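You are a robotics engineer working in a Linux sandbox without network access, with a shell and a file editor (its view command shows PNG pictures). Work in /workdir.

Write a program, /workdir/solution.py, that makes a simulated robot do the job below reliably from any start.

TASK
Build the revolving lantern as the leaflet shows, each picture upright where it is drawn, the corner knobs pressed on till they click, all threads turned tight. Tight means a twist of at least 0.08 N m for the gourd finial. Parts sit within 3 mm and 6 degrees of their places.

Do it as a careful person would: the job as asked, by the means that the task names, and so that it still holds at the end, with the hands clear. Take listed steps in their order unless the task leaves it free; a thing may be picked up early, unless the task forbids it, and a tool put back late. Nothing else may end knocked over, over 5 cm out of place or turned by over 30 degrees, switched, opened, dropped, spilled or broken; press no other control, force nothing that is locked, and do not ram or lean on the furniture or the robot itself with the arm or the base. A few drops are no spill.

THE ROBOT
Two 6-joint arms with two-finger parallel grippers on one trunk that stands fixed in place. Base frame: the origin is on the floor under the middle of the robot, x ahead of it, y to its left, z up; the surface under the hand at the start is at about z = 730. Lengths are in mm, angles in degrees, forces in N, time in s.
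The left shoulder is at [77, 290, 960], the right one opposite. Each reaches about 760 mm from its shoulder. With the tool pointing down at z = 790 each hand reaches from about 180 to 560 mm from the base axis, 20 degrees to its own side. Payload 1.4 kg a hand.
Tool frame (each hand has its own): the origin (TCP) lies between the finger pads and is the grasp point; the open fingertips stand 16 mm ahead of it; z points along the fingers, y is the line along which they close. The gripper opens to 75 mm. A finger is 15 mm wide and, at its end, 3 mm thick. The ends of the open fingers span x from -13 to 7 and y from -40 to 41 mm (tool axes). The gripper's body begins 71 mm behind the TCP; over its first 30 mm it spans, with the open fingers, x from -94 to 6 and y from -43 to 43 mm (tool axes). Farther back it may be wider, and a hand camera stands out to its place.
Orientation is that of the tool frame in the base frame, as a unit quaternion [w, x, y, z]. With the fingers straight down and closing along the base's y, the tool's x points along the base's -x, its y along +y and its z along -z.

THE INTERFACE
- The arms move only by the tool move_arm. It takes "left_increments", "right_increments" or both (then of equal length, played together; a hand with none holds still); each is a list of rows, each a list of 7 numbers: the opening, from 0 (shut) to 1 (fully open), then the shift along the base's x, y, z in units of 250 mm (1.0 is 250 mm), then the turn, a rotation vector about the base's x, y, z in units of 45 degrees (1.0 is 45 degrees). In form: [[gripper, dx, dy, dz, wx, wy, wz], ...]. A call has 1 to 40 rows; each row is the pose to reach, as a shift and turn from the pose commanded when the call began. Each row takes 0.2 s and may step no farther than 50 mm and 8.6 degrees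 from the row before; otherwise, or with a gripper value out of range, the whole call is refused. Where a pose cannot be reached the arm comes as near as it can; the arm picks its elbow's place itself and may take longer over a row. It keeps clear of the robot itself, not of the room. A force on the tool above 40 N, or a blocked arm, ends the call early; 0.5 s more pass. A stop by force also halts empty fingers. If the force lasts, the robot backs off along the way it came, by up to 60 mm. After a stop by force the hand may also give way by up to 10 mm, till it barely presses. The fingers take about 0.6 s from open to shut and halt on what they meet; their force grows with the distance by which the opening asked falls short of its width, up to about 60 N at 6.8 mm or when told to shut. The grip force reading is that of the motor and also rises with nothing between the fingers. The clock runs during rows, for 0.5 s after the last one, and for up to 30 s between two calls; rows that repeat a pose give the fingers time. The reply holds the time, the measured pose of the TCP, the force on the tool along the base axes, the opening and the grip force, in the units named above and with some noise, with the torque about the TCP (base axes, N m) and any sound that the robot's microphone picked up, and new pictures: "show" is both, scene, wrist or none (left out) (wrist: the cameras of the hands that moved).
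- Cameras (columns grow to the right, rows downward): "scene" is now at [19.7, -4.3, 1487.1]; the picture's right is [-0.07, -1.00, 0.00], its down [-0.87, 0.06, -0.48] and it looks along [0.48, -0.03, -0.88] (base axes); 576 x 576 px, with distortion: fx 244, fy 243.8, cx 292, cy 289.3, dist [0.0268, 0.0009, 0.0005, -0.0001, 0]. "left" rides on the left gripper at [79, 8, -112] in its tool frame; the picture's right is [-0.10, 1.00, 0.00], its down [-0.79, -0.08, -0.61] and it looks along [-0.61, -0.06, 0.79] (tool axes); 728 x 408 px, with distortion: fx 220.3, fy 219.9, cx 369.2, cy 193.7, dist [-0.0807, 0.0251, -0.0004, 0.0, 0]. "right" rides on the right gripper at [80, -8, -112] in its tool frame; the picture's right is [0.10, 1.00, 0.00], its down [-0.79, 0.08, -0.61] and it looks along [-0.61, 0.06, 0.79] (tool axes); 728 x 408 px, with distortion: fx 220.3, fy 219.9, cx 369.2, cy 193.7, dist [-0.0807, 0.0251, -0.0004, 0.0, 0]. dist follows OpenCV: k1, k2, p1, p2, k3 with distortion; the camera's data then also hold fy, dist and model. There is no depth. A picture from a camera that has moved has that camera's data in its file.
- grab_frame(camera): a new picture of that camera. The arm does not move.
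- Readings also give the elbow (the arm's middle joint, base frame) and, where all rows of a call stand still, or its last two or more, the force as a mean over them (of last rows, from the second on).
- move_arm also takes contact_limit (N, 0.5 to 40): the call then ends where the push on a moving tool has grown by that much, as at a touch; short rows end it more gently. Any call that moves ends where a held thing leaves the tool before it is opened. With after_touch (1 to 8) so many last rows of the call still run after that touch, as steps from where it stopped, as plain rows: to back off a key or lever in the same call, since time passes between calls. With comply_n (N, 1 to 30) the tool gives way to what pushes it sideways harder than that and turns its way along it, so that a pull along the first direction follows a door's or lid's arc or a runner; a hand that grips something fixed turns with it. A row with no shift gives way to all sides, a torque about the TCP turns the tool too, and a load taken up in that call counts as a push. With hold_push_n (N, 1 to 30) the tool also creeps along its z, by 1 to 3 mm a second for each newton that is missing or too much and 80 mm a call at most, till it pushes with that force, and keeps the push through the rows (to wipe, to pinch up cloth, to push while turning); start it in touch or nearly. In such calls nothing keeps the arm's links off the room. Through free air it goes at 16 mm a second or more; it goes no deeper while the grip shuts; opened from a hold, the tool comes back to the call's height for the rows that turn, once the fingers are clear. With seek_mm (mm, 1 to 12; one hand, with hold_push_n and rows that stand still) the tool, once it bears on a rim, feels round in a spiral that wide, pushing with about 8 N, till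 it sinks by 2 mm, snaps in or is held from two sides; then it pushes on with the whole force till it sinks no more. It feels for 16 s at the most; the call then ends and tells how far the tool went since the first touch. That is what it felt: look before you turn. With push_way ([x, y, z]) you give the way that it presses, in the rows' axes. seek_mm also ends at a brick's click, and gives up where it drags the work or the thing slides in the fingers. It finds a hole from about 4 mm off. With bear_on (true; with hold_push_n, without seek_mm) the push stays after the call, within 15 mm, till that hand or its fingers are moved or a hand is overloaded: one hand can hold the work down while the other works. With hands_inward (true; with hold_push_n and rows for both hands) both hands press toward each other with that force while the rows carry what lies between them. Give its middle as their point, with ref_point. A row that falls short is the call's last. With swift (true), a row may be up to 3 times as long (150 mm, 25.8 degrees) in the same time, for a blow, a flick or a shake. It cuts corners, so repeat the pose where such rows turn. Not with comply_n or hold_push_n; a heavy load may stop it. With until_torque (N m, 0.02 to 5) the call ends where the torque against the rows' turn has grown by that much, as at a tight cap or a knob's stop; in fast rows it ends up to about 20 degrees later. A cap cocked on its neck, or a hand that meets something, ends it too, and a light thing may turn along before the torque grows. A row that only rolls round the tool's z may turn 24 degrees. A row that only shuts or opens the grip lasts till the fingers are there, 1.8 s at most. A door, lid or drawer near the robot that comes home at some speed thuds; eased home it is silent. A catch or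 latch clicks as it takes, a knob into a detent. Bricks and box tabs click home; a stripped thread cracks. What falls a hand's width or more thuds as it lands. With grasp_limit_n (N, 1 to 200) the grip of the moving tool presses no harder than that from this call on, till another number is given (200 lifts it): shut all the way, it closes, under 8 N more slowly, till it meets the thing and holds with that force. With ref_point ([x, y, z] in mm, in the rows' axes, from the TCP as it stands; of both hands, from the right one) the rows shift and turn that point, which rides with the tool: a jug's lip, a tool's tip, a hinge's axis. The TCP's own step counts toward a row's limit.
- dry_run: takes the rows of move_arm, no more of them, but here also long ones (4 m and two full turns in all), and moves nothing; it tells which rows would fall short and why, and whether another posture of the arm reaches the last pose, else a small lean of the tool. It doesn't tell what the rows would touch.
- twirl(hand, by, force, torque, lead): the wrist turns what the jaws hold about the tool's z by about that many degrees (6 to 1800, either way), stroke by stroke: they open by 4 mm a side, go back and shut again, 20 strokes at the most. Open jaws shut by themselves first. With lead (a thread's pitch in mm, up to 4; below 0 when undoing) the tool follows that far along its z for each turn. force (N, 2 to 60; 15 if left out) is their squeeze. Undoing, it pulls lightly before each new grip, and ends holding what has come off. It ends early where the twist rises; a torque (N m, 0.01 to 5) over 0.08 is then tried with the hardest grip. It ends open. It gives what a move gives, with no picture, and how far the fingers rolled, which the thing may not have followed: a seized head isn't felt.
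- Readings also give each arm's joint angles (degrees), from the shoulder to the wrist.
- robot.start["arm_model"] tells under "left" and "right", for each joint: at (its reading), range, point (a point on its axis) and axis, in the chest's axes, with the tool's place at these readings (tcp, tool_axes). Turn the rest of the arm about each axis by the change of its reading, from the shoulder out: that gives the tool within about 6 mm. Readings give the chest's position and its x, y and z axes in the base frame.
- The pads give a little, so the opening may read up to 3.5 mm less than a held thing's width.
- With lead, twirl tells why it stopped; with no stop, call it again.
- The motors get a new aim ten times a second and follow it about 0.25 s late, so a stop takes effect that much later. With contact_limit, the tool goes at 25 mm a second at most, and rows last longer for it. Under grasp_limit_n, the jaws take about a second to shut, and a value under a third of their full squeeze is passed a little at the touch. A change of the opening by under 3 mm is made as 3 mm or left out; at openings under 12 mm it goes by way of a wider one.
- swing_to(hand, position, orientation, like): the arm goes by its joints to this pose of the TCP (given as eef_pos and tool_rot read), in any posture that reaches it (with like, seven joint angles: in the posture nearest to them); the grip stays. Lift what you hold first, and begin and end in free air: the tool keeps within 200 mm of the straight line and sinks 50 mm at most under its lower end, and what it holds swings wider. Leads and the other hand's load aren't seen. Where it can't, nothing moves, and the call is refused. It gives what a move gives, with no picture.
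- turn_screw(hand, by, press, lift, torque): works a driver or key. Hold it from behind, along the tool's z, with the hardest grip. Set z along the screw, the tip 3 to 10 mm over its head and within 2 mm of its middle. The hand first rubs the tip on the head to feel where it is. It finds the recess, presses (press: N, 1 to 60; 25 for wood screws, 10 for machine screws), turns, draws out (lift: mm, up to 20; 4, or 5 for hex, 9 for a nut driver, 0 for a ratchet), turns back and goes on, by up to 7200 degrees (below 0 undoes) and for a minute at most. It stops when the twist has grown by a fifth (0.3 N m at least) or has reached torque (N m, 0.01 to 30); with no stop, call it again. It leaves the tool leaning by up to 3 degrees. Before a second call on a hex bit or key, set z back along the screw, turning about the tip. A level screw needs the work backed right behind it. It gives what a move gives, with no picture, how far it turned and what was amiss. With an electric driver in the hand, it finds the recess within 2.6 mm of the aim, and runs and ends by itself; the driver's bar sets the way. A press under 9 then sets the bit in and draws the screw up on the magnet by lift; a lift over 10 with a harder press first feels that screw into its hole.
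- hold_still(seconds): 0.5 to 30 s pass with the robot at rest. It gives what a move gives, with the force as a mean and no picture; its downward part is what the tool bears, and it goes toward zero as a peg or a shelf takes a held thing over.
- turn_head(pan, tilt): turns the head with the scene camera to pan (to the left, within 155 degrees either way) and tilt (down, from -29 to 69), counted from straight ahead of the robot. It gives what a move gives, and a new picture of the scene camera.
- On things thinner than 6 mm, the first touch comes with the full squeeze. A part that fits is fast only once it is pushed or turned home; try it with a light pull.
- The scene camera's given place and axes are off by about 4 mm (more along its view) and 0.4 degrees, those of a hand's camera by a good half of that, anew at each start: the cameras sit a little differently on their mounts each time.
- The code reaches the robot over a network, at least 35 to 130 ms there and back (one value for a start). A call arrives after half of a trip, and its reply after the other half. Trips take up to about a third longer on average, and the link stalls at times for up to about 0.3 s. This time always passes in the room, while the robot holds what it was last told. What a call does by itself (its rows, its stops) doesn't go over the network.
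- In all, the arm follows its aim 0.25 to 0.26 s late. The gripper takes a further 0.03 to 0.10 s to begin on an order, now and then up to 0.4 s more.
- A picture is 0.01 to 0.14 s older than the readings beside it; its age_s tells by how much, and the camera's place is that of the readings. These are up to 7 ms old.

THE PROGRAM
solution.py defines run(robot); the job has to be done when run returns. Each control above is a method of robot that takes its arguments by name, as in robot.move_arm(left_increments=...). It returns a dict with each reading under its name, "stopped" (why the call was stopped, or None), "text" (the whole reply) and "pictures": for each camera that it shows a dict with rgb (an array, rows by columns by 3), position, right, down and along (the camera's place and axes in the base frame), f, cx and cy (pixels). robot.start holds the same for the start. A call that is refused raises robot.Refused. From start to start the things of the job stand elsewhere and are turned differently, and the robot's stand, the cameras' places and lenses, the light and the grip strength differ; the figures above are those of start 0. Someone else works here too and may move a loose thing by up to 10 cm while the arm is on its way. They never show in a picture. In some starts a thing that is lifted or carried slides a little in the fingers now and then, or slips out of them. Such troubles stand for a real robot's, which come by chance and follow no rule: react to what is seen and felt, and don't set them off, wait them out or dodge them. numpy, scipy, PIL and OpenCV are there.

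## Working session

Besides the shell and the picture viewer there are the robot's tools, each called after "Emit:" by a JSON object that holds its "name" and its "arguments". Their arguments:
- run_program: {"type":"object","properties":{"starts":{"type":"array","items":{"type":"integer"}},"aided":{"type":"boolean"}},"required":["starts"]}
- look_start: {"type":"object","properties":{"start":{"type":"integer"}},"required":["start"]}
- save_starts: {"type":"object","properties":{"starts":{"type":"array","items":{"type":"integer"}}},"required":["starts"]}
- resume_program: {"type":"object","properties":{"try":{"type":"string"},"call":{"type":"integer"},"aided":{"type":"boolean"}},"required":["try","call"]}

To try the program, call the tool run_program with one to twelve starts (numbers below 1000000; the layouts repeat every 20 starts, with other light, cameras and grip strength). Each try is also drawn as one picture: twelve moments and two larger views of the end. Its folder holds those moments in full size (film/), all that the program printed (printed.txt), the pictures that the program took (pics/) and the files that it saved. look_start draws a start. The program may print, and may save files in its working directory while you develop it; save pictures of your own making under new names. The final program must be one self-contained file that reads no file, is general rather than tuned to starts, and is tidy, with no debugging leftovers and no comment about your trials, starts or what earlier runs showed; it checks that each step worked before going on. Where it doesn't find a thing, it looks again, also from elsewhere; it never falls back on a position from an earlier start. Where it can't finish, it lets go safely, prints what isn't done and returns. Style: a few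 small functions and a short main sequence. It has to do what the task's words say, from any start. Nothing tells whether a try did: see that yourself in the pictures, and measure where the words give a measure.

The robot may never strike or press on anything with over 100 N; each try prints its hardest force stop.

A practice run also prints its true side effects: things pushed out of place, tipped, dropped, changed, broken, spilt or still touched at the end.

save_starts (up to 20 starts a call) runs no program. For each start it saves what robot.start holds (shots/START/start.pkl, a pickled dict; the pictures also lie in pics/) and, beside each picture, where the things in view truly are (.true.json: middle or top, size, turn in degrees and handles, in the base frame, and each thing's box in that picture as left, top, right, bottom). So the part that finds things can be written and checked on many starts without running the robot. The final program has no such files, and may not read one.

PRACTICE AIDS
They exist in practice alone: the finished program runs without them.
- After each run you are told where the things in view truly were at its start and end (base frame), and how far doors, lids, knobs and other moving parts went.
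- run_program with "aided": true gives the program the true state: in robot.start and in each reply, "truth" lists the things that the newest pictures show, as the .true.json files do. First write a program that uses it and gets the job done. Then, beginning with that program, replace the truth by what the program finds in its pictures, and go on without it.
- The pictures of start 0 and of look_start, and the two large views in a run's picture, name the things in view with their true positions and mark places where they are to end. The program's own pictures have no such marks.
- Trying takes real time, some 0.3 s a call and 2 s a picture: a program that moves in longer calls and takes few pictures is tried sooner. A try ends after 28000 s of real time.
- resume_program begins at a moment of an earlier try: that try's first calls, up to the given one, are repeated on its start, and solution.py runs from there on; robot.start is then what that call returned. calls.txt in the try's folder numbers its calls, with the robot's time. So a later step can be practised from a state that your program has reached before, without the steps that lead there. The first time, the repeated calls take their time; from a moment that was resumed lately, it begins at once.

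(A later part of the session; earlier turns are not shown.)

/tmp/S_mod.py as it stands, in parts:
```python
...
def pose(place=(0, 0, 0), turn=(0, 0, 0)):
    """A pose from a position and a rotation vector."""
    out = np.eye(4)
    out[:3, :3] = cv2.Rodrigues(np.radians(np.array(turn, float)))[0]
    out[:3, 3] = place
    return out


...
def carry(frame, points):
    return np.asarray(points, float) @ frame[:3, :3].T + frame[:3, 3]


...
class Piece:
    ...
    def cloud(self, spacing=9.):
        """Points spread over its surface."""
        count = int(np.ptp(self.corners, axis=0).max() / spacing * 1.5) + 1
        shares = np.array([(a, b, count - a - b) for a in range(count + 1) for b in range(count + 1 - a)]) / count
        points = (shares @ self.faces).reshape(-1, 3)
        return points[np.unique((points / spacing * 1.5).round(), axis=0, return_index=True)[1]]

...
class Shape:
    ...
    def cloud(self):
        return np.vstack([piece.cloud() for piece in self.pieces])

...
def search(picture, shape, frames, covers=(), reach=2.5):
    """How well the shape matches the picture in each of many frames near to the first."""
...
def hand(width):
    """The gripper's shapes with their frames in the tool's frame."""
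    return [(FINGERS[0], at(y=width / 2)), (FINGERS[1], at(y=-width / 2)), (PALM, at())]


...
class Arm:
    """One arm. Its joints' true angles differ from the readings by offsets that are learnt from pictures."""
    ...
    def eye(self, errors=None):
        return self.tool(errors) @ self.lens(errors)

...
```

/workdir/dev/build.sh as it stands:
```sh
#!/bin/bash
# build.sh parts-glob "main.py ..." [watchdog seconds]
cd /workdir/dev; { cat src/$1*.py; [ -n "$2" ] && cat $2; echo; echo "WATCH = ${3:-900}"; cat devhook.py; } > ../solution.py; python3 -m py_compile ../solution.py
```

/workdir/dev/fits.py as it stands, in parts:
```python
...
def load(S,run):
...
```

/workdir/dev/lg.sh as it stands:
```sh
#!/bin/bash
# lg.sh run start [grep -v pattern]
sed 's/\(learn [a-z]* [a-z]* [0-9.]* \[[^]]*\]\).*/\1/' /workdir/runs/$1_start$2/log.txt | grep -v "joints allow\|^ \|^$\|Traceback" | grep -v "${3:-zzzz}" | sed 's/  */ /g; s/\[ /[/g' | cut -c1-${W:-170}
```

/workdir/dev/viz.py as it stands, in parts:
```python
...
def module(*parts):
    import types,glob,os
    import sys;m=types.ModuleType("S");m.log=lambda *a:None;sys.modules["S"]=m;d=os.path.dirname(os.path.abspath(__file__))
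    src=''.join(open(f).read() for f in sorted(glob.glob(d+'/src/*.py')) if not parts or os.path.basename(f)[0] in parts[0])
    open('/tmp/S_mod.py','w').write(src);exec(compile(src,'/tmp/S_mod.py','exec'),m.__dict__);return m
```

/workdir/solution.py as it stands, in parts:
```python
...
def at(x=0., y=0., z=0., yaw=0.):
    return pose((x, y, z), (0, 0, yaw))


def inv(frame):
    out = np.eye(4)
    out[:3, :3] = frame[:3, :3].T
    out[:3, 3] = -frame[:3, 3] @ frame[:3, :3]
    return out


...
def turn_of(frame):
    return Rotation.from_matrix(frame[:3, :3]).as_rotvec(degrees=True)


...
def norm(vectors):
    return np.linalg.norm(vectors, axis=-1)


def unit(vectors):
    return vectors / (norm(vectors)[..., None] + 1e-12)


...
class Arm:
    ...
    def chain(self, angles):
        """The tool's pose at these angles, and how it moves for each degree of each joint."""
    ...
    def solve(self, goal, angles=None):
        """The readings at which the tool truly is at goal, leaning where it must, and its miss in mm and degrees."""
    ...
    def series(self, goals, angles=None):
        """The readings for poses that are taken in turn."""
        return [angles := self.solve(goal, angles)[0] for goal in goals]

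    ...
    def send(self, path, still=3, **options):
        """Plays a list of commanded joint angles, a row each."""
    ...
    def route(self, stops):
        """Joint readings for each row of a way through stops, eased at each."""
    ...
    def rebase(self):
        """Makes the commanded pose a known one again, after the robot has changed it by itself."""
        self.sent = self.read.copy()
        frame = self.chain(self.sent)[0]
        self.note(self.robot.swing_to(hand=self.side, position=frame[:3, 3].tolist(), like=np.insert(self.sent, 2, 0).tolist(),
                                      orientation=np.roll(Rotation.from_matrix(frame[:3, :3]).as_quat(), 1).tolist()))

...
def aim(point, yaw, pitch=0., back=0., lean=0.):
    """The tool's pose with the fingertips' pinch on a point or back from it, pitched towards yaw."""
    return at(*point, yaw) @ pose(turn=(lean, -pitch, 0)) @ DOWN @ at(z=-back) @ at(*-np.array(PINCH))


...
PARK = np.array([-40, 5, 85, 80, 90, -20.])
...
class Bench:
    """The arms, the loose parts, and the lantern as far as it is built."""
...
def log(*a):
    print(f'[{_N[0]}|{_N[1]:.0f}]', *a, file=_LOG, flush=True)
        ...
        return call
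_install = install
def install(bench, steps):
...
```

```bash
cd /workdir/dev; ./lg.sh 036 5 "learn\|locate\|swing\|inspect\|hover\|over \|END" | awk -F'[[|]' '$2>=280 && $2<=600' | cut -c1-150 | head -90; python3 - <<'P'
import pickle,numpy as np
np.set_printoptions(precision=2,suppress=True,linewidth=200)
for c in (128,280,322,364,434,467,618):
    st=pickle.load(open(f'/workdir/runs/036_start5/state{c}.pkl','rb'))
    print(c,st['arms'][0]['lead'].ravel())
st=pickle.load(open('/workdir/shots/5/start.pkl','rb'));print(st['left_eef_pos'],st['left_tool_rot'],st['left_joint angles'],st['arm_model']['left']['at'])
P
```

```text
[280|558] ===== post
[281|564] no view [362.38 -35.98 950.51] 0
[286|569] plan 37 pitch 40 [-4.25 0. 116.18] yaws 0 -90 [18.33 4.67 137.45 2.68 102.45 11.51]
[289|578] stoop [-1.64 6.97 -1.33 -5.04 -1.56 -1.53] [0.01 -0.76 0.35 0.01 -0.14 -0.18]
[289|578] at grip 36.0 [-1.1 0.04 2.13]
[291|582] stoop [-1.31 6.88 -1.77 -4.91 -1.22 -1.37] [0.12 -0.6 0.46 -0.57 0.01 -0.07]
[291|582] at grip 0 [1.11 -0.79 0.48]
[292|584] gripped post 17.5 35.5 [0.83 0.67 -0.3 ]
[296|592] lookout -50 185 190
[300|606] stoop [-1.01 3.83 -1. -0.9 -2.67 -1.6 ] [-0.34 1.02 -1.13 -0.15 -0.27 -0.36]
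[300|606] lower [0. 0. 17.] lag [-5.41 1.14 2.84] [0.36 0.27 0.06] [-9.0, 5.6, -0.9]
[303|612] stoop [-1.22 1.2 4.4 -4.6 -3.14 -1.63] [-0.15 0.91 0.13 -0.58 -0.34 -0.16]
[303|612] lower [0. 0. 17.] lag [4.11 -1.16 6.37] [-0.08 -0.45 0.14] [-0.9, 0.0, 2.0]
[306|617] stoop [-1.23 1.55 3.76 -4.33 -3.15 -1.62] [-0.13 1.59 -1.83 0.59 -0.25 -0.25]
[306|617] lower [0. 0. 17.] lag [-1.29 1.15 -0.86] [-0.06 -0.24 0.19] [-2.6, 1.1, 0.6]
[309|623] stoop [-1.23 1.82 3.24 -4.09 -3.15 -1.62] [-0.2 1.34 -0.28 -0.65 -0.46 -0.34]
[309|623] lower [0. 0. 6.] lag [0.71 -0.42 4.59] [0.03 -0.37 0.28] [0.1, -0.7, 3.6]
[311|623] STUCK
[312|628] stoop [-1.19 1.5 3.87 -4.66 -2.89 -1.09] [-0.16 1.43 -1.26 0.18 -0.33 -0.21]
[312|628] lower [0. 0. 6.] lag [-0.09 0.15 0.99] [-0.01 -0.32 0.17] [0.0, -1.6, 1.1]
[313|630] lower [0. 0. -1.] lag [-0.29 -0.43 1.53] [-0.04 -0.21 0.11] [-1.3, 0.1, 1.6]
[314|632] lower [0. 0. -3.] lag [-0.32 -0.24 2.89] [-0.01 -0.19 0.12] [-1.2, 0.8, 1.1]
[322|643] ===== post
[324|643] plan 3 pitch 20 [-1.2 0. 117.14] yaws 0 -90 [12.68 29.4 96.57 37.83 95.29 9.61]
[327|655] stoop [-1.25 3.12 1.68 -5.36 -2.58 -1.46] [-0.1 0.04 1.12 -0.82 0.21 -0.04]
[327|655] at grip 36.0 [-2.31 1.98 -5.25]
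[329|659] stoop [-1.15 3.28 1.43 -5.73 -2.44 -1.41] [-0.05 0.51 1.18 -0.48 0.03 -0.38]
[329|659] at grip 0 [-3.86 0.51 -4.98]
[330|663] stoop [-1.16 3.37 1.35 -5.74 -2.45 -1.42] [0.11 0.29 1.31 -0.5 0.28 -0.15]
[330|663] at grip 0 [-1.27 -0.45 0.02]
[331|665] gripped post 17.5 37.9 [-2.9 0.38 -1.64]
[335|672] lookout 135 110 160
[339|687] stoop [-1.19 2.15 2.51 -3.57 -2.52 -1.5 ] [-0.05 1.81 -0.46 0.07 -0.13 -0.05]
[339|687] lower [0. 0. 17.] lag [2.1 -2.79 13.17] [-1.1 -0.9 0.04] [-0.8, 1.2, 2.1]
[342|693] stoop [-1.2 2.27 2.34 -3.51 -2.52 -1.51] [-0.13 1.47 -0.31 -0.03 0.05 -0.01]
[342|693] lower [0. 0. 17.] lag [-1.2 -0.83 6.95] [-0.95 -0.61 -0.13] [0.4, -1.2, 1.4]
[345|699] stoop [-1.13 1.14 4.45 -5.17 -2.38 -1.48] [-0.05 1.47 0.18 -0.46 -0.19 0.04]
[345|699] lower [0. 0. 17.] lag [1.72 0.34 5.04] [-0.87 -0.85 -0.02] [-0.8, -0.4, 0.7]
[348|706] stoop [-1.13 1.49 3.86 -4.94 -2.38 -1.48] [-0.11 1.79 0.31 -0.78 -0.22 0.02]
[348|706] lower [0. 0. 6.] lag [0.25 -0.52 4.2 ] [-0.97 -0.93 -0.06] [-1.5, 0.6, 2.9]
[350|706] STUCK
[351|712] stoop [-1.13 1.52 3.82 -4.94 -2.39 -1.48] [-0.01 1.77 0.68 -1.29 0.09 -0.42]
[351|712] lower [0. 0. 6.] lag [-1.54 0.02 5.52] [-1. -0.43 0.35] [2.7, -4.3, 7.9]
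[353|712] STUCK
[354|718] stoop [-1.15 1.82 3.42 -4.79 -2.46 -1.4 ] [-0.07 1.51 0.18 -0.53 -0.17 -0.24]
[354|718] lower [0.07 -0.8 6. ] lag [0.44 0.02 1.23] [-0.85 -0.7 0.21] [-0.3, -0.2, 2.0]
[355|720] lower [0.07 -0.8 -1. ] lag [0.07 -0.25 1.6 ] [-1.14 -0.72 -0.11] [-1.0, 0.3, 2.0]
[356|722] lower [0.07 -0.8 -3. ] lag [-0.7 -0.05 2.2 ] [-1.08 -0.55 0.08] [-2.1, 2.3, 3.5]
[364|734] ===== post
[366|734] plan 2 pitch 20 [-1.2 0. 117.14] yaws 0 0 [10.9 45.11 70.21 48.1 94.53 7.83]
[369|747] stoop [-0.97 2.45 1.84 -4.74 -2.46 -1.27] [-0.05 0.32 2.09 -0.98 0.33 0.08]
[369|747] at grip 36.0 [-5.33 2.42 -12.51]
[371|751] stoop [-0.92 2.61 1.58 -5.11 -2.37 -1.24] [0.11 0.71 1.48 -0.77 0.37 0.19]
[371|751] at grip 0 [-1.4 -0.83 -8.79]
[372|755] stoop [-0.92 2.69 1.46 -5.07 -2.37 -1.25] [0.04 0.66 1.38 -0.53 0.2 -0.21]
[372|755] at grip 0 [-0.86 0.33 -4. ]
[373|758] stoop [-0.93 2.75 1.36 -5.04 -2.37 -1.25] [0.05 0.43 1.82 -0.91 0.12 -0.23]
[373|758] at grip 0 [-0.51 -0.23 -0.85]
[374|760] gripped post 17.2 38.9 [-6.54 -0.23 -5.64]
[378|766] lookout 120 150 160
[382|778] stoop [-1.25 2.01 2.62 -4. -2.59 -1.59] [0.06 0.74 0.81 -0.58 0.23 -0.1 ]
[382|778] lower [0. 0. 17.] lag [2.75 -3.11 9.93] [-0.8 -0.62 0.08] [-2.2, 0.3, 1.8]
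[385|784] stoop [-1.24 2.21 2.28 -3.76 -2.44 -1.09] [0.08 0.41 0.49 -0.36 0.43 0.15]
[385|784] lower [0. 0. 17.] lag [-1.19 0.11 1.68] [-0.61 -0.17 -0.19] [-1.5, 0.4, 2.5]
[388|790] stoop [-1.29 1.2 4.16 -5.32 -2.53 -1.11] [0.13 0.62 1.41 -1.16 0.23 0.25]
[388|790] lower [0. 0. 6.] lag [2.14 0.1 6.23] [-0.62 -0.55 -0.17] [-3.2, 0.9, 3.4]
[390|790] STUCK
[391|796] stoop [-1.29 1.21 4.16 -5.33 -2.53 -1.11] [0.06 0.32 1.83 -1.2 0.14 0.15]
[391|796] lower [0. 0. 6.] lag [2.22 -1.22 5.84] [-0.65 -0.67 -0.13] [-0.2, 0.1, 3.8]
[393|796] STUCK
[394|802] stoop [-1.29 1.23 4.13 -5.32 -2.53 -1.11] [-0.03 0.23 1.19 -0.82 -0.01 -0.07]
[394|802] lower [0.07 -0.8 6. ] lag [-0.73 0.38 2.03] [-0.39 -0.47 0.03] [-0.2, -0.1, 1.6]
[395|804] lower [0.07 -0.8 -1. ] lag [-0.83 0.42 3.55] [-0.41 -0.58 -0.09] [0.1, -1.3, 2.3]
[403|815] ===== post
[405|815] plan 5 pitch 30 [-2.77 0. 116.79] yaws 1 0 [10.72 54.19 56.52 43.27 96.55 7.02]
[408|826] stoop [-1.06 2.2 2.16 -6.35 -2.94 -1.86] [-0.17 0.62 0.56 -0.23 -0.02 -0.27]
[408|826] at grip 36.0 [-2.04 2.2 -8.7 ]
[410|831] stoop [-1. 2.7 1.07 -5.73 -2.92 -1.83] [-0.22 0.19 1.43 -0.65 -0.15 -0.23]
[410|831] at grip 0 [-2.23 0.85 -5.2 ]
[411|834] stoop [-0.98 2.18 2.22 -6.84 -2.83 -1.85] [-0.2 0.54 1.52 -0.47 -0.08 -0.26]
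[411|834] at grip 0 [-2.42 0.6 -5.38]
[412|838] stoop [-0.98 2.3 2.02 -6.77 -2.83 -1.85] [-0.11 0.32 2.01 -1.02 0.01 -0.37]
[412|838] at grip 0 [-0.34 -0.42 -1.27]
[413|840] gripped post 17.5 35.0 [-6.22 0. -3.83]
[417|846] lookout 135 110 160
[421|861] stoop [-1.16 2.45 2.95 -5.31 -1.97 -1.12] [-0.01 0.04 0.19 -0.16 -0.23 0.07]
[421|861] lower [0. 0. 17.] lag [1.15 0.33 1.23] [0.11 -0.21 0.01] [-0.7, -0.6, 2.0]
[424|869] stoop [-1.16 2.68 2.67 -5.29 -1.98 -1.11] [0.02 0.38 -0.33 0.15 0.08 0.04]
[424|869] lower [0. 0. 6.] lag [-1.29 -0.12 0.05] [-0.18 -0.06 -0.04] [-0.7, -1.4, 2.0]
[425|871] lower [0. 0. -1.] lag [-0.83 -0.05 3.02] [-0.24 -0.17 0.14] [-0.8, 1.1, 5.7]
128 [-0.36 -1.49 -0.82 -0.24 -0.68  0.19  0.93  0.3   0.87  1.29 -0.08  1.58]
280 [-0.2  -1.01 -0.88  0.16 -0.73  0.42  0.87  0.91  0.47  1.35  0.07  1.61]
322 [ 0.06 -0.94 -1.32  0.24 -0.92  0.54  0.82  0.36 -0.5   1.58  0.36  1.72]
364 [-0.06 -1.03 -1.96  0.18 -0.91  0.47  0.66  0.06 -0.6   1.39  0.28  1.65]
434 [ 0.11 -1.49 -0.99 -0.65 -0.64  0.46  0.91  0.7   0.53  0.81  0.71  1.68]
467 [ 0.29 -1.15 -1.27 -0.57 -0.7   0.6   0.84  0.75  0.45  0.79  0.73  2.05]
618 [-0.38 -1.36 -0.6  -0.64 -0.42 -0.61  0.24  0.84  0.86  0.32  0.78  0.53]
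[309.9, 537.6, 954.1] [0.001, -0.006, 1.0, 0.006] [-38.8, 23.2, 0.0, 82.5, 73.8, 90.5, -38.1] [-38.79, 23.15, 0.0, 82.47, 73.85, 90.52, -38.1]
```

```bash
cd /workdir/dev; cat > x13.py <<'P'


import re, pickle
def run(robot):
    bench = Bench(robot); L, R = bench.arms
    for a in (L, R): a.errors[:] = 0
    def offset(a, tag):
        mid = a.read.copy(); out = []
        for s in (1, -1):
            a.send(a.route([a.sent, mid - s * 4, mid + s * 1.])); out.append(a.read - a.sent)
        log(tag, a.side, 'mean lag', np.mean(out, 0), 'half', (out[1] - out[0]) / 2)
    offset(L, 'start'); offset(R, 'start')
    L.rebase(); offset(L, 'rebased'); R.rebase(); offset(R, 'rebased'); offset(L, 'other rebased')
    for i in range(3):
        L.send(L.route([L.sent, L.sent - 3, L.sent]));R.rebase()
    offset(L, 'other rebased x3')
    for i in range(2):
        L.send(L.route([L.sent, L.sent - 3, L.sent]))
        try: R.send(R.route([R.sent, R.sent + (0, 6, 6, 0, 0, 0) if i else R.sent - (0, 6, 6, 0, 0, 0)]), contact_limit=.5)
        except Trouble as t: log(t)
    offset(L, 'other stopped x2'); offset(R, 'own stopped'); L.rebase()
    rng = np.random.default_rng(int(abs(robot.start['left_eef_pos'][1] * 10))); data = []; site = np.array([350, -55, 754.])
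    L.send(L.route([L.sent, PARK])); R.send(R.route([R.sent, PARK]))
    for x, y, z, yaw in ((100, 110, 210, 80), (60, 170, 225, 70), (-50, 185, 220, 10), (0, 150, 240, 45)):
        R.send(R.route([R.sent, R.solve(aim(site + (x, -y, z), yaw, 20))[0]]))
        for k in range(60):
            goal = aim(site + rng.uniform((-80, -40, 40), (80, 100, 240)), rng.uniform(-130, 90), rng.uniform(0, 45))
            way = unit(np.array([rng.uniform(-1, 1), -1, rng.uniform(-.2, .5)]))
            A, miss = L.solve(at(*-way * 60) @ goal)
            if miss > 3: continue
            path = [*np.linspace(L.read, A, 8)[1:], *L.series([at(*way * s) @ goal for s in np.arange(-54, 140, 6)], A)]
            start, rows, turn = L.chain(L.sent)[0], [], np.zeros(3)
            for q in path:
                f = L.chain(q)[0]; short = turn_of(f @ inv(start)); turn = min(short, short - 360 * unit(short), key=lambda w: norm(w - turn))
                rows.append([.3, *((f[:3, 3] - start[:3, 3]) / 250).tolist(), *(turn / 45).tolist()])
            try: data.append((R.sent.copy(), R.read.copy(), np.array(path), robot._r.dry_run(left_increments=rows[:40])['text']))
            except robot.Refused as e: log(e)
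    pickle.dump(data, open('meet.pkl', 'wb'))
    R.send(R.route([R.sent, PARK]))
P
./build.sh '[a-f]' x13.py 900 && sed -i 's/^_install = install/_install = None/' ../solution.py && python3 -m py_compile ../solution.py
```

```text
(no output)
```

Emit:
{"name": "run_program", "arguments": {"starts": [0,5]}}

```text
start 0: the program ran to its end; ended at 131 s after 242 calls; force stops 0; side effects: none; picture: runs/037_start0/film.png
truly, at the start (base frame, mm): lantern base middle [406.0, -85.0, 742.0], turned 6.0 degrees; bamboo post middle [246.0, 216.0, 816.0], turned -91.0 degrees; bamboo post middle [316.0, 215.0, 816.0], turned -91.0 degrees; bamboo post middle [386.0, 214.0, 816.0], turned -91.0 degrees; bamboo post middle [456.0, 213.0, 816.0], turned -91.0 degrees; red star panel middle [321.0, 325.0, 798.0], turned -91.0 degrees; yellow carp panel middle [460.0, 323.0, 798.0], turned -91.0 degrees; blue moon panel middle [251.0, 326.0, 798.0], turned -91.0 degrees; green lotus panel middle [390.0, 324.0, 798.0], turned -91.0 degrees; tin candle middle [260.0, -290.0, 749.0], turned -90.0 degrees; tin candle middle [260.0, -365.0, 749.0], turned -90.0 degrees; lantern spindle middle [260.0, -430.0, 797.0], turned -90.0 degrees; paper shadow drum middle [470.0, -300.0, 768.0], turned -90.0 degrees; foil vane wheel middle [357.0, -300.0, 744.0], turned -90.0 degrees; lantern roof middle [433.0, -445.0, 751.0], turned -90.0 degrees; corner knob middle [245.0, 158.0, 747.0], turned -91.0 degrees
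truly, at the end (base frame, mm): lantern base middle [406.0, -85.0, 742.0], turned 6.0 degrees; bamboo post middle [246.0, 216.0, 816.0], turned -91.0 degrees; bamboo post middle [316.0, 215.0, 816.0], turned -91.0 degrees; bamboo post middle [386.0, 214.0, 816.0], turned -91.0 degrees; bamboo post middle [456.0, 213.0, 816.0], turned -91.0 degrees; red star panel middle [321.0, 325.0, 798.0], turned -91.0 degrees; yellow carp panel middle [460.0, 323.0, 798.0], turned -91.0 degrees; blue moon panel middle [251.0, 326.0, 798.0], turned -91.0 degrees; green lotus panel middle [390.0, 324.0, 798.0], turned -91.0 degrees; tin candle middle [260.0, -290.0, 749.0], turned -90.0 degrees; tin candle middle [260.0, -365.0, 749.0], turned -90.0 degrees; lantern spindle middle [260.0, -430.0, 797.0], turned -90.0 degrees; paper shadow drum middle [470.0, -300.0, 768.0], turned -90.0 degrees; foil vane wheel middle [357.0, -300.0, 744.0], turned -90.0 degrees; lantern roof middle [433.0, -445.0, 751.0], turned -90.0 degrees; corner knob middle [245.0, 158.0, 747.0], turned -91.0 degrees

start 5: the program ran to its end; ended at 129 s after 249 calls; force stops 0; side effects: none; picture: runs/037_start5/film.png
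truly, at the start (base frame, mm): lantern base middle [566.0, -80.0, 742.0], turned 65.0 degrees; bamboo post middle [397.0, 213.0, 816.0], turned -91.0 degrees; bamboo post middle [467.0, 212.0, 816.0], turned -91.0 degrees; bamboo post middle [537.0, 212.0, 816.0], turned -91.0 degrees; bamboo post middle [607.0, 211.0, 816.0], turned -91.0 degrees; red star panel middle [466.0, 323.0, 798.0], turned -91.0 degrees; yellow carp panel middle [606.0, 321.0, 798.0], turned -91.0 degrees; blue moon panel middle [396.0, 323.0, 798.0], turned -91.0 degrees; green lotus panel middle [536.0, 322.0, 798.0], turned -91.0 degrees; tin candle middle [410.0, -311.0, 749.0], turned -90.0 degrees; tin candle middle [410.0, -386.0, 749.0], turned -90.0 degrees; lantern spindle middle [410.0, -451.0, 797.0], turned -90.0 degrees; paper shadow drum middle [620.0, -321.0, 768.0], turned -90.0 degrees; foil vane wheel middle [507.0, -321.0, 744.0], turned -90.0 degrees; lantern roof middle [583.0, -466.0, 751.0], turned -90.0 degrees; corner knob middle [396.0, 155.0, 747.0], turned -91.0 degrees
truly, at the end (base frame, mm): lantern base middle [566.0, -80.0, 742.0], turned 65.0 degrees; bamboo post middle [397.0, 213.0, 816.0], turned -91.0 degrees; bamboo post middle [467.0, 212.0, 816.0], turned -91.0 degrees; bamboo post middle [537.0, 212.0, 816.0], turned -91.0 degrees; bamboo post middle [607.0, 211.0, 816.0], turned -91.0 degrees; red star panel middle [466.0, 323.0, 798.0], turned -91.0 degrees; yellow carp panel middle [606.0, 321.0, 798.0], turned -91.0 degrees; blue moon panel middle [396.0, 323.0, 798.0], turned -91.0 degrees; green lotus panel middle [536.0, 322.0, 798.0], turned -91.0 degrees; tin candle middle [410.0, -311.0, 749.0], turned -90.0 degrees; tin candle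 middle [410.0, -386.0, 749.0], turned -90.0 degrees; lantern spindle middle [410.0, -451.0, 797.0], turned -90.0 degrees; paper shadow drum middle [620.0, -321.0, 768.0], turned -90.0 degrees; foil vane wheel middle [507.0, -321.0, 744.0], turned -90.0 degrees; lantern roof middle [583.0, -466.0, 751.0], turned -90.0 degrees; corner knob middle [396.0, 155.0, 747.0], turned -91.0 degrees
```

```bash
cd /workdir/dev; cat ../runs/037_start0/log.txt ../runs/037_start5/log.txt | cut -c1-200; cat > t38.py <<'P'
import pickle,re,numpy as np,viz,collections
S=viz.module('abcdefgh');np.set_printoptions(precision=0,suppress=True,linewidth=200)
def links(a,q):
    f=np.eye(4);P=[]
    for j,c in enumerate(q-a.zero):
        P.append(S.carry(f,a.pivots[j]));w=S.pose(turn=a.axes[j]*c);w[:3,3]=a.pivots[j]-w[:3,:3]@a.pivots[j];f=f@w
    t=f@a.rest
    return P,t
D=[];why=collections.Counter()
for s in (0,5):
    class R: start=pickle.load(open(f'/workdir/shots/{s}/start.pkl','rb'))
    L,Rr=S.Arm(R,'left'),S.Arm(R,'right')
    for sent,read,path,text in pickle.load(open(f'/workdir/runs/037_start{s}/meet.pkl','rb')):
        m=re.search(r'\(row (\d+): ([^;]*)',text);why[m and m[2]]+=1
        n=int(m[1])-1 if m else 40
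        D.append((L,Rr,sent,path,n,bool(m and 'other arm' in m[2])))
print(why)
out=[]
for L,Rr,sent,path,n,hit in D:
    for i in range(7,min(n+hit,len(path))):
        if i>=n-3 or i%4==0: out.append((links(L,path[i]),links(Rr,sent),i==n and hit,n-i if hit else 99))
pickle.dump(out,open('/tmp/meet.pkl','wb'));print(len(out),sum(o[2] for o in out))
P
python3 t38.py
```

```text
[2|6] start left mean lag [-0.    0.1   0.1   0.11  0.02 -0.04] half [0.43 1.07 0.61 0.49 0.66 0.5 ]
[4|13] start right mean lag [0.01 0.02 0.32 0.01 0.05 0.18] half [0.33 1.05 0.74 0.49 0.53 0.5 ]
[7|20] rebased left mean lag [-0.05 -0.13  0.36 -0.11  0.1   0.2 ] half [0.31 0.97 0.74 0.47 0.62 0.6 ]
[10|27] rebased right mean lag [-0.03 -0.03  0.04 -0.17 -0.04  0.06] half [0.36 1.14 0.49 0.5  0.72 0.54]
[12|33] other rebased left mean lag [0.07 0.05 0.2  0.09 0.19 0.05] half [0.46 1.   0.8  0.45 0.79 0.55]
[20|50] other rebased x3 left mean lag [ 0.05  0.18  0.    0.07  0.08 -0.01] half [0.38 0.94 0.85 0.56 0.66 0.6 ]
[22|54]    TEXT move_arm stopped in row 2 (right hand): the force on the tool changed by as much as was asked; the commanded pose now lies on the row's line, as far along as the tool got
[23|55] right arm stopped: stopped in row 2 (right hand): the force on the tool changed by as much as was asked; the commanded pose now lies on the row's line, as far along as the tool got
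[25|59]    TEXT move_arm stopped in row 2 (right hand): the force on the tool changed by as much as was asked; the commanded pose now lies on the row's line, as far along as the tool got
[26|60] right arm stopped: stopped in row 2 (right hand): the force on the tool changed by as much as was asked; the commanded pose now lies on the row's line, as far along as the tool got
[28|66] other stopped x2 left mean lag [-0.83 -1.14 -1.1  -0.89 -1.38 -1.55] half [0.48 1.09 0.83 0.49 0.81 0.75]
[30|72] own stopped right mean lag [-0.02  0.18 -0.13  0.04  0.06  0.1 ] half [0.4  1.16 0.55 0.63 0.75 0.5 ]
[38|131] real 92.58082509040833 cpu 7.929230631
[2|6] start left mean lag [ 0.05  0.12  0.01  0.26 -0.03  0.15] half [0.35 1.05 0.63 0.58 0.4  0.75]
[4|12] start right mean lag [-0.05  0.25 -0.33  0.26  0.04 -0.03] half [0.38 1.06 0.4  0.65 0.63 0.65]
[7|20] rebased left mean lag [ 0.13  0.01  0.11  0.24 -0.06  0.16] half [0.3  1.05 0.81 0.42 0.45 0.45]
[10|27] rebased right mean lag [-0.01 -0.11  0.57  0.03  0.07  0.11] half [0.44 0.91 0.7  0.45 0.71 0.8 ]
[12|33] other rebased left mean lag [ 0.06  0.47 -0.7   0.34 -0.03  0.09] half [0.5  1.23 0.47 0.54 0.55 0.7 ]
[20|50] other rebased x3 left mean lag [ 0.03  0.03  0.23 -0.    0.01 -0.  ] half [0.34 1.25 0.38 0.63 0.5  0.7 ]
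[22|54]    TEXT move_arm stopped in row 2 (right hand): the force on the tool changed by as much as was asked; the commanded pose now lies on the row's line, as far along as the tool got
[23|55] right arm stopped: stopped in row 2 (right hand): the force on the tool changed by as much as was asked; the commanded pose now lies on the row's line, as far along as the tool got
[25|59]    TEXT move_arm stopped in row 2 (right hand): the force on the tool changed by as much as was asked; the commanded pose now lies on the row's line, as far along as the tool got
[26|60] right arm stopped: stopped in row 2 (right hand): the force on the tool changed by as much as was asked; the commanded pose now lies on the row's line, as far along as the tool got
[28|66] other stopped x2 left mean lag [-0.41 -1.78 -0.42 -1.93 -0.72 -0.75] half [0.15 0.92 0.96 0.34 0.25 0.35]
[30|72] own stopped right mean lag [ 0.16  0.14 -0.01 -0.05  0.14  0.15] half [0.34 1.   0.62 0.43 0.75 0.55]
[38|129] real 96.80031776428223 cpu 8.19333923
Counter({'the arm would meet the other arm': 209, None: 197, "the arm would meet the robot's body": 9})
3827 205
```

```bash
cd /workdir/dev; cat > t39.py <<'P'
import pickle,numpy as np
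from scipy.optimize import minimize
np.set_printoptions(precision=0,suppress=True,linewidth=200)
D=pickle.load(open('/tmp/meet.pkl','rb'))
def spheres(l):
    P,t=l;P=np.array(P);c=lambda *p:t[:3,:3]@np.array(p,float)+t[:3,3]
    e,w=P[2],P[3]
    return np.array([(P[1]+e)/2,e,e+(w-e)*.25,e+(w-e)*.5,e+(w-e)*.75,w,P[4],P[5],c(0,0,-160),c(0,0,-100),c(-55,0,-90),c(-60,0,-150),c(75,0,-125),c(0,0,-45),c(0,0,0)])
N='upper elbow f1 f2 f3 w4 w5 w6 t160 t100 palm palm2 cam finger tip'.split()
A=np.array([spheres(d[0]) for d in D]);B=np.array([spheres(d[1]) for d in D]);hit=np.array([d[2] for d in D]);before=np.array([d[3] for d in D])
dist=np.linalg.norm(A[:,:,None]-B[:,None],axis=-1)
def gap(r): return (dist-r[:,None]-r[None]).reshape(len(D),-1).min(1)
def loss(r):
    g=gap(r);return np.sum(np.abs(g[hit])**1.5)+np.sum(np.maximum(-g[~hit],0)**1.5)*.5+.01*np.sum((r-50)**2)
r=minimize(loss,np.full(len(N),50.),method='Powell').x;g=gap(r)
print(dict(zip(N,r.round())));print('hit gap pct',np.percentile(g[hit],[0,5,25,50,75,95,100]),'free',np.percentile(g[~hit],[0,1,5]))
import collections
k=(dist-r[:,None]-r[None]).reshape(len(D),-1).argmin(1)[hit];print(collections.Counter((N[i//len(N)],N[i%len(N)]) for i in k).most_common(20))
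P
python3 t39.py
```

```text
{'upper': np.float64(47.0), 'elbow': np.float64(63.0), 'f1': np.float64(-6.0), 'f2': np.float64(20.0), 'f3': np.float64(29.0), 'w4': np.float64(57.0), 'w5': np.float64(56.0), 'w6': np.float64(34.0), 't160': np.float64(37.0), 't100': np.float64(40.0), 'palm': np.float64(40.0), 'palm2': np.float64(27.0), 'cam': np.float64(-18.0), 'finger': np.float64(57.0), 'tip': np.float64(23.0)}
hit gap pct [-43. -23.  -5.   8.  22.  38.  43.] free [-38. -18.  -3.]
[(('w5', 'finger'), 78), (('w5', 'palm'), 64), (('w5', 'w5'), 22), (('finger', 'finger'), 9), (('w5', 'w4'), 6), (('w5', 'elbow'), 6), (('palm', 'palm'), 4), (('palm', 'finger'), 4), (('w4', 'palm'), 3), (('w5', 'f3'), 2), (('t160', 'finger'), 2), (('palm', 'w5'), 1), (('w4', 'finger'), 1), (('w5', 'palm2'), 1), (('finger', 'palm'), 1), (('w5', 't100'), 1)]
```

```bash
cd /workdir/dev; cat > t40.py <<'P'
import pickle,numpy as np,viz
from scipy.optimize import least_squares
S=viz.module('abcdefgh');np.set_printoptions(precision=0,suppress=True,linewidth=200)
D=[d for d in pickle.load(open('/tmp/meet.pkl','rb')) if d[2] or d[3]>3]
D=[d for i,d in enumerate(D) if d[2] or i%3==0]
hit=np.array([d[2] for d in D])
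def frames(l):
    P,t=l;P=np.array(P)
    def fr(o,x,y): x=S.unit(x);y=S.unit(y-x*(x@y));f=np.eye(4);f[:3,:3]=np.c_[x,y,np.cross(x,y)];f[:3,3]=o;return f
    n=S.unit(np.cross((0,0,1.),P[3]-P[1]))
    return np.array([fr(P[2],P[3]-P[2],n),fr(P[3],P[4]-P[3],n),t])
FA=np.array([frames(d[0]) for d in D]);FB=np.array([frames(d[1]) for d in D])
print('w5 in link4',S.carry(S.inv(FA[0,1]),D[0][0][0][4]),'tool',S.carry(S.inv(FA[0,2]),D[0][0][0][4:]), 'link4 z in world',FA[0,1,:3,:3].round(1)*10)
init=[(0,0,0,0,60),(0,84,0,0,40),(0,168,0,0,40),(1,0,0,0,50),(1,80,0,0,50),(1,80,0,40,40),(2,0,0,-160,45),(2,0,0,-100,50),(2,-60,0,-90,45),(2,70,0,-130,40),(2,-15,0,-45,50),(2,0,0,0,45)]
link=[i[0] for i in init];x0=np.array([i[1:] for i in init],float)
def gaps(x):
    x=x.reshape(-1,4);h=np.c_[x[:,:3],np.ones(len(x))]
    A=np.einsum('nkij,kj->nki',FA[:,link],h)[...,:3];B=np.einsum('nkij,kj->nki',FB[:,link],h)[...,:3]
    return (np.linalg.norm(A[:,:,None]-B[:,None],axis=-1)-x[:,3,None]-x[None,:,3]).reshape(len(D),-1)
def res(x):
    g=gaps(x).min(1);return np.r_[np.where(hit,g,np.minimum(g,0)),.1*(x-x0.ravel())]
x=least_squares(res,x0.ravel(),loss='soft_l1',f_scale=5,max_nfev=60).x;g=gaps(x).min(1)
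print(np.c_[link,x.reshape(-1,4)]);print('hit',np.percentile(g[hit],[0,5,25,50,75,95,100]),'free',np.percentile(g[~hit],[0,1,5]))
import collections;print(collections.Counter(divmod(int(i),len(link)) for i in gaps(x).argmin(1)[hit]).most_common(20))
P
python3 t40.py
```

```text
w5 in link4 [84. -0.  0.] tool [[ -77.   22. -166.]
 [ -44.    0. -131.]] link4 z in world [[ 7.  6.  5.]
 [-5.  8. -3.]
 [-6.  0.  8.]]
[[   0.    0.   -0.   26.   58.]
 [   0.   62.  -14.   -3.   19.]
 [   0.  169.  -17.   21.   29.]
 [   1.   -7.  -21.    1.   53.]
 [   1.  101.   -9.   -3.   29.]
 [   1.   82.  -13.   44.   38.]
 [   2.   -9.  -30. -176.   17.]
 [   2.   18.   28.  -75.   28.]
 [   2.  -65.   42.  -86.   20.]
 [   2.   16.   15. -143.   10.]
 [   2.    2.    0.  -42.   37.]
 [   2.   -7.   -1.   -1.   20.]]
hit [-23.  -9.  -3.   1.   3.  13.  26.] free [-23.  -4.   7.]
[((5, 8), 90), ((3, 8), 27), ((4, 8), 21), ((5, 3), 12), ((5, 5), 10), ((5, 10), 9), ((5, 4), 5), ((5, 0), 5), ((5, 7), 5), ((5, 11), 5), ((8, 8), 3), ((5, 2), 3), ((10, 8), 3), ((7, 8), 1), ((10, 11), 1), ((5, 1), 1), ((11, 10), 1), ((8, 10), 1), ((8, 11), 1), ((5, 9), 1)]
```

```bash
cd /workdir/dev; cat > t41.py <<'P'
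import pickle,numpy as np,viz,itertools
S=viz.module('abcdefgh');np.set_printoptions(precision=0,suppress=True,linewidth=200)
D=[d for d in pickle.load(open('/tmp/meet.pkl','rb')) if d[2] or d[3]>3]
D=[d for i,d in enumerate(D) if d[2] or i%6==0]
hit=np.array([d[2] for d in D]);bodies=[*S.hand(12),(S.HOUSING,S.at())]
HC=np.vstack([S.carry(f,s.cloud[::3]) for s,f in bodies])
def balls(l,k):
    P,t=l;P=np.array(P);ax=S.unit(P[4]-(P[5]+t[:3,2]*((P[4]-P[5])@t[:3,2])))
    return np.array([P[2],(P[2]+P[3])/2,P[3],P[4]+k*ax])
for k,r in ((0,55),(15,50),(25,50),(25,55),(35,45)):
    G=[]
    for a,b,*_ in D:
        A,B=balls(a,k),balls(b,k);g=[S.norm(A[:,None]-B).min()-2*r]
        for (t,u,O) in ((a[1],b[1],B),(b[1],a[1],A)):
            g+=[p.gap(S.carry(S.inv(t@f),O)).min()-r for s,f in bodies for p in s.pieces]
        g+=[p.gap(S.carry(S.inv(a[1]@f)@b[1],HC)).min() for s,f in bodies for p in s.pieces]
        G.append(min(g))
    g=np.array(G);print(k,r,'hit',np.percentile(g[hit],[0,5,25,50,75,95,100]),'free',np.percentile(g[~hit],[0,1,5]))
P
python3 t41.py
```

```text
0 55 hit [-44. -30. -17.  -4.  10.  21.  26.] free [-28. -21. -12.]
15 50 hit [-44. -33. -19.  -6.   7.  15.  25.] free [-30. -23. -12.]
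25 50 hit [-52. -39. -23.  -9.   1.  10.  15.] free [-39. -28. -17.]
25 55 hit [-62. -45. -28. -14.  -5.   5.  10.] free [-44. -34. -21.]
35 45 hit [-51. -40. -21.  -9.  -0.  10.  17.] free [-39. -28. -15.]
```

```bash
cd /workdir/dev; python3 - <<'P'
import pickle,numpy as np
for s,names in ((9,('tin candle',)),(5,('lantern spindle','paper shadow drum','foil vane wheel'))):
    T=pickle.load(open(f'/workdir/runs/036_start{s}/truth.pkl','rb'));last={}
    for c,t,tr in T:
        B=[x for x in tr if 'base' in x['name']]
        if not B: continue
        for x in tr:
            if x['name'] in names:
                d=np.subtract(x['centre'],B[0]['centre'])
                if np.hypot(*d[:2])>60: continue
                k=(x['name'],d[1]>0 and 'candle' in x['name']);v=np.r_[d[:2],x['foot_top_z'][0]-754,x['tilt']]
                if k not in last or np.abs(last[k]-v).max()>1.5: print(s,c,k,v);last[k]=v
P
./lg.sh 036 9 "learn\|swing\|stoop" | awk -F'[[|]' '$2>=116 && $2<=146' | cut -c1-150;./lg.sh 036 5 "learn\|swing\|stoop" | awk -F'[[|]' '$2>=190 && $2<=280' | cut -c1-150
```

```text
9 105 ('tin candle', True) [-1. 35. 32.  1.]
9 107 ('tin candle', True) [ 3. 32.  4.  2.]
9 111 ('tin candle', True) [  1.  32. -12.   1.]
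9 130 ('tin candle', np.False_) [ -1. -32.  33.   1.]
9 133 ('tin candle', np.False_) [  0. -35.   4.   1.]
9 138 ('tin candle', np.False_) [ -4. -35.   3.   3.]
9 144 ('tin candle', np.False_) [  0. -34. -14.  21.]
5 204 ('lantern spindle', np.False_) [ 1. -2. 30.  2.]
5 207 ('lantern spindle', np.False_) [2. 0. 4. 1.]
5 212 ('lantern spindle', False) [  1.   1. -12.   2.]
5 218 ('lantern spindle', np.False_) [  0.   0. -12.   0.]
5 231 ('paper shadow drum', False) [  0.   1. 140.   1.]
5 235 ('paper shadow drum', np.False_) [-2. -1. 60.  1.]
5 240 ('paper shadow drum', False) [ 1.  1. 34.  1.]
5 262 ('foil vane wheel', np.False_) [  1.   0. 138.   2.]
5 265 ('foil vane wheel', np.False_) [ -2.  -1. 112.   1.]
5 268 ('foil vane wheel', False) [ -1.   1. 116.   0.]
5 273 ('foil vane wheel', False) [ 2.  1. 98.  1.]
5 695 ('lantern spindle', False) [ -4.   4. -12.   5.]
5 695 ('paper shadow drum', False) [-5.  5. 29.  5.]
5 695 ('foil vane wheel', False) [-8.  7. 93.  5.]
[116|254] locate 1.0 [-0.37 -1.37 1.66 0.42 -0.18 -0.01]
[116|254] inspect right candle 1.0 [-0.37 -1.37 1.66] [0.42 -0.18 -0.01]
[116|254] ===== candle
[118|254] plan 51 pitch 0 [2. 0. 33.] yaws 33 30 [-13.48 32.36 113.92 34.7 90.61 -49.02]
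[120|259] locate 0.92 [0.25 -3.03 0.44 -0.01 0. 0. ]
[121|263] at grip 14.0 [0.34 0.12 -0.31]
[122|263] locate 0.91 [0.55 -0.04 -1.86 -0.01 0.18 -0. ]
[123|267] at grip 0 [0.13 -0.78 0.06]
[124|269] gripped candle 36.6 11.3 [-0.34 0.58 0.18]
[128|276] lookout 120 170 225
[131|280] over [-1.38 1.96 46.39]
[132|285] lower [0. 0. 17.] lag [-0.13 -0.8 0.21] [0.29 0.05 -0.3 ] [0.3, -0.6, 2.1]
[134|285] hover [0.53 -1.09 -3.1 ]
[135|290] lower [0. 0. 6.] lag [-1.75 0.46 0.37] [-0.04 0.2 -0.05] [-0.3, -0.5, 1.9]
[136|292] lower [0. 0. -1.] lag [-0.79 -0.28 0.27] [-0.06 0.24 -0.05] [-0.7, 0.3, 1.7]
[137|294] lower [0. 0. -3.] lag [-2.2 -0.53 -0.68] [-0.27 0.54 -0.02] [-2.3, -1.2, 1.2]
[139|294] END True [-0.18 1.84 -3.1 ] [1.2 -2.05 0.14]
[144|304] locate 0.35 [0.09 -0.6 3.78 0.23 0.11 -0. ]
[144|304] inspect left candle 0.35 [0.09 -0.6 3.78] [0.23 0.11 -0. ]
[145|304] locate 0.38 [0.53 -0.55 2.61 0.25 0.21 -0.01]
[145|304] inspect right candle 0.38 [0.53 -0.55 2.61] [0.25 0.21 -0.01]
[145|304] ===== spindle
[190|397] locate 1.0 [-0.15 -0.1 1.35 0.09 0.53 -0. ]
[190|397] inspect right candle 1.0 [-0.15 -0.1 1.35] [0.09 0.53 -0. ]
[190|397] ===== spindle
[192|397] plan 1 pitch 20 [-1.2 0. 87.14] yaws -31 30 [-24.14 24.66 111.03 23.74 90.4 7.3 ]
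[194|403] locate 1.0 [-7.84 -2.77 -0.35 -0.79 -0.34 -0. ]
[195|406] at grip 36.0 [2.35 -0.16 2.43]
[196|406] locate 0.94 [0.48 -0.02 -0.17 -0.21 0.01 -0. ]
[197|410] at grip 0 [0.2 0.82 -0.9 ]
[198|412] gripped spindle 10.9 26.2 [-0.6 -0.9 -0.73]
[202|418] lookout 120 150 160
[205|424] over [-1.86 -3.54 41.99]
[206|429] lower [0. 0. 17.] lag [-0.21 -1.35 -1.22] [-0.05 0.29 0.02] [0.4, 0.2, 2.1]
[208|429] hover [0.6 -1.15 15.59]
[209|435] lower [0. 0. 6.] lag [-0.87 -0.21 -0.35] [-0.29 0.2 0.12] [0.7, -0.6, 1.6]
[210|436] lower [0. 0. -1.] lag [-0.4 -0.8 0.1] [-0.26 0.25 -0.01] [0.3, -0.4, 4.9]
[211|438] lower [0. 0. -3.] lag [-0.44 -0.63 2.03] [-0.33 0.19 -0.06] [-0.5, -0.5, 4.6]
[213|438] END True [-0.65 -0.19 -1.12] [-0.29 0.25 0.15]
[218|449] locate 0.57 [-0.11 0.25 -1.07 -0.27 -0.08 -0. ]
[218|449] inspect left spindle 0.57 [-0.11 0.25 -1.07] [-0.27 -0.08 -0. ]
[219|449] locate 0.78 [0.22 -0.14 -0.78 0.32 -0.23 0. ]
[219|449] inspect right spindle 0.78 [0.22 -0.14 -0.78] [0.32 -0.23 0. ]
[219|449] ===== drum
[221|449] plan 26 pitch 30 [-4.27 0. 69.79] yaws 2 0 [-2.83 54.43 66.62 28.21 85.77 -3.52]
[223|454] locate 0.65 [-2.83 -3.8 0.22 -0.02 0.01 0. ]
[224|458] at grip 14.0 [0.18 0.45 -1.74]
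[225|458] locate 0.57 [-0.01 -0.13 0.25 -0.01 0.13 0. ]
[226|462] at grip 0 [-0.85 0.63 -1.51]
[227|465] gripped drum 13.5 20.1 [-0.97 -0.59 -0.99]
[229|467] lookout 120 150 160
[232|472] over [1.08 1.18 106.87]
[234|480] lower [0. 0. 28.] lag [-1.92 -0.45 -0.26] [-0.01 0.11 -0.04] [0.7, -1.5, 2.5]
[236|480] hover [-0.94 -0.75 28.17]
[237|486] lower [0. 0. 17.] lag [1.25 0.17 -1.05] [-0. 0.25 0.15] [1.0, -0.7, 2.8]
[238|487] lower [0. 0. 10.] lag [0.03 0.1 -1.43] [-0.07 0.27 0.07] [0.4, -1.6, 1.8]
[239|489] lower [0. 0. -3.] lag [3.44 0.13 3.41] [0.21 -0.37 -0.18] [-0.7, 0.5, 3.9]
[241|489] END False [2.74 1.39 0.42] [0.32 0.09 0.04]
[246|500] locate 0.62 [-0.11 0.19 1.53 -0.83 0.04 0.02]
[246|500] inspect left drum 0.62 [-0.11 0.19 1.53] [-0.83 0.04 0.02]
[247|500] locate 0.7 [0.07 -0.12 2.28 0.03 0.19 0.03]
[247|500] inspect right drum 0.7 [0.07 -0.12 2.28] [0.03 0.19 0.03]
[247|500] ===== wheel
[249|500] plan 3 pitch 0 [1. 0. 25.] yaws 1 0 [-3.56 60.29 63.42 55.51 88.2 -3.42]
[251|505] locate 0.8 [2.96 2.54 -1.49 -0.1 0.19 -0. ]
[252|509] at grip 14.0 [1.81 -0.04 0.79]
[253|509] locate 0.9 [1.35 0.46 -0.04 -0.12 0.27 0. ]
[254|513] at grip 0 [-1.68 1.25 -1.59]
[255|517] at grip 0 [-0.96 -0.77 -0.71]
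[256|519] gripped wheel 13.5 19.0 [-0.33 0.78 -0.83]
[260|524] lookout 150 185 160
[263|529] over [0.86 0.07 41.14]
[264|534] lower [0. 0. 17.] lag [-1.83 -1.17 -2.96] [-0.14 0. 0.21] [-0.3, -1.2, 1.4]
[266|534] hover [-1.96 -1.64 14.06]
[267|539] lower [0. 0. 17.] lag [-1.42 0.85 1.37] [0.1 0.33 0.02] [0.8, 0.7, 1.8]
[269|539] hover [-2.19 0.8 18.63]
[270|545] lower [0. 0. 6.] lag [1.43 -0.31 0.67] [-0.21 0.01 0.03] [1.8, -1.0, 1.7]
[271|547] lower [0. 0. -1.] lag [1.33 -1.58 1.06] [-0.22 0.11 -0.1 ] [0.9, 1.1, 2.7]
[272|548] lower [0. 0. -3.] lag [0.92 0.33 2.94] [0. 0.06 0.06] [-6.5, -3.5, -0.5]
[274|548] END True [1.79 0.47 -0.46] [-0.04 -0.15 0.06]
[279|558] locate 0.73 [0.3 -0.12 -0.46 0.27 -0.06 -0.08]
[279|558] inspect left wheel 0.73 [0.3 -0.12 -0.46] [0.27 -0.06 -0.08]
[280|558] locate 0.73 [0.08 0.09 -0.03 -0.2 1.89 -0.04]
[280|558] inspect right wheel 0.73 [0.08 0.09 -0.03] [-0.2 1.89 -0.04]
[280|558] ===== post
```

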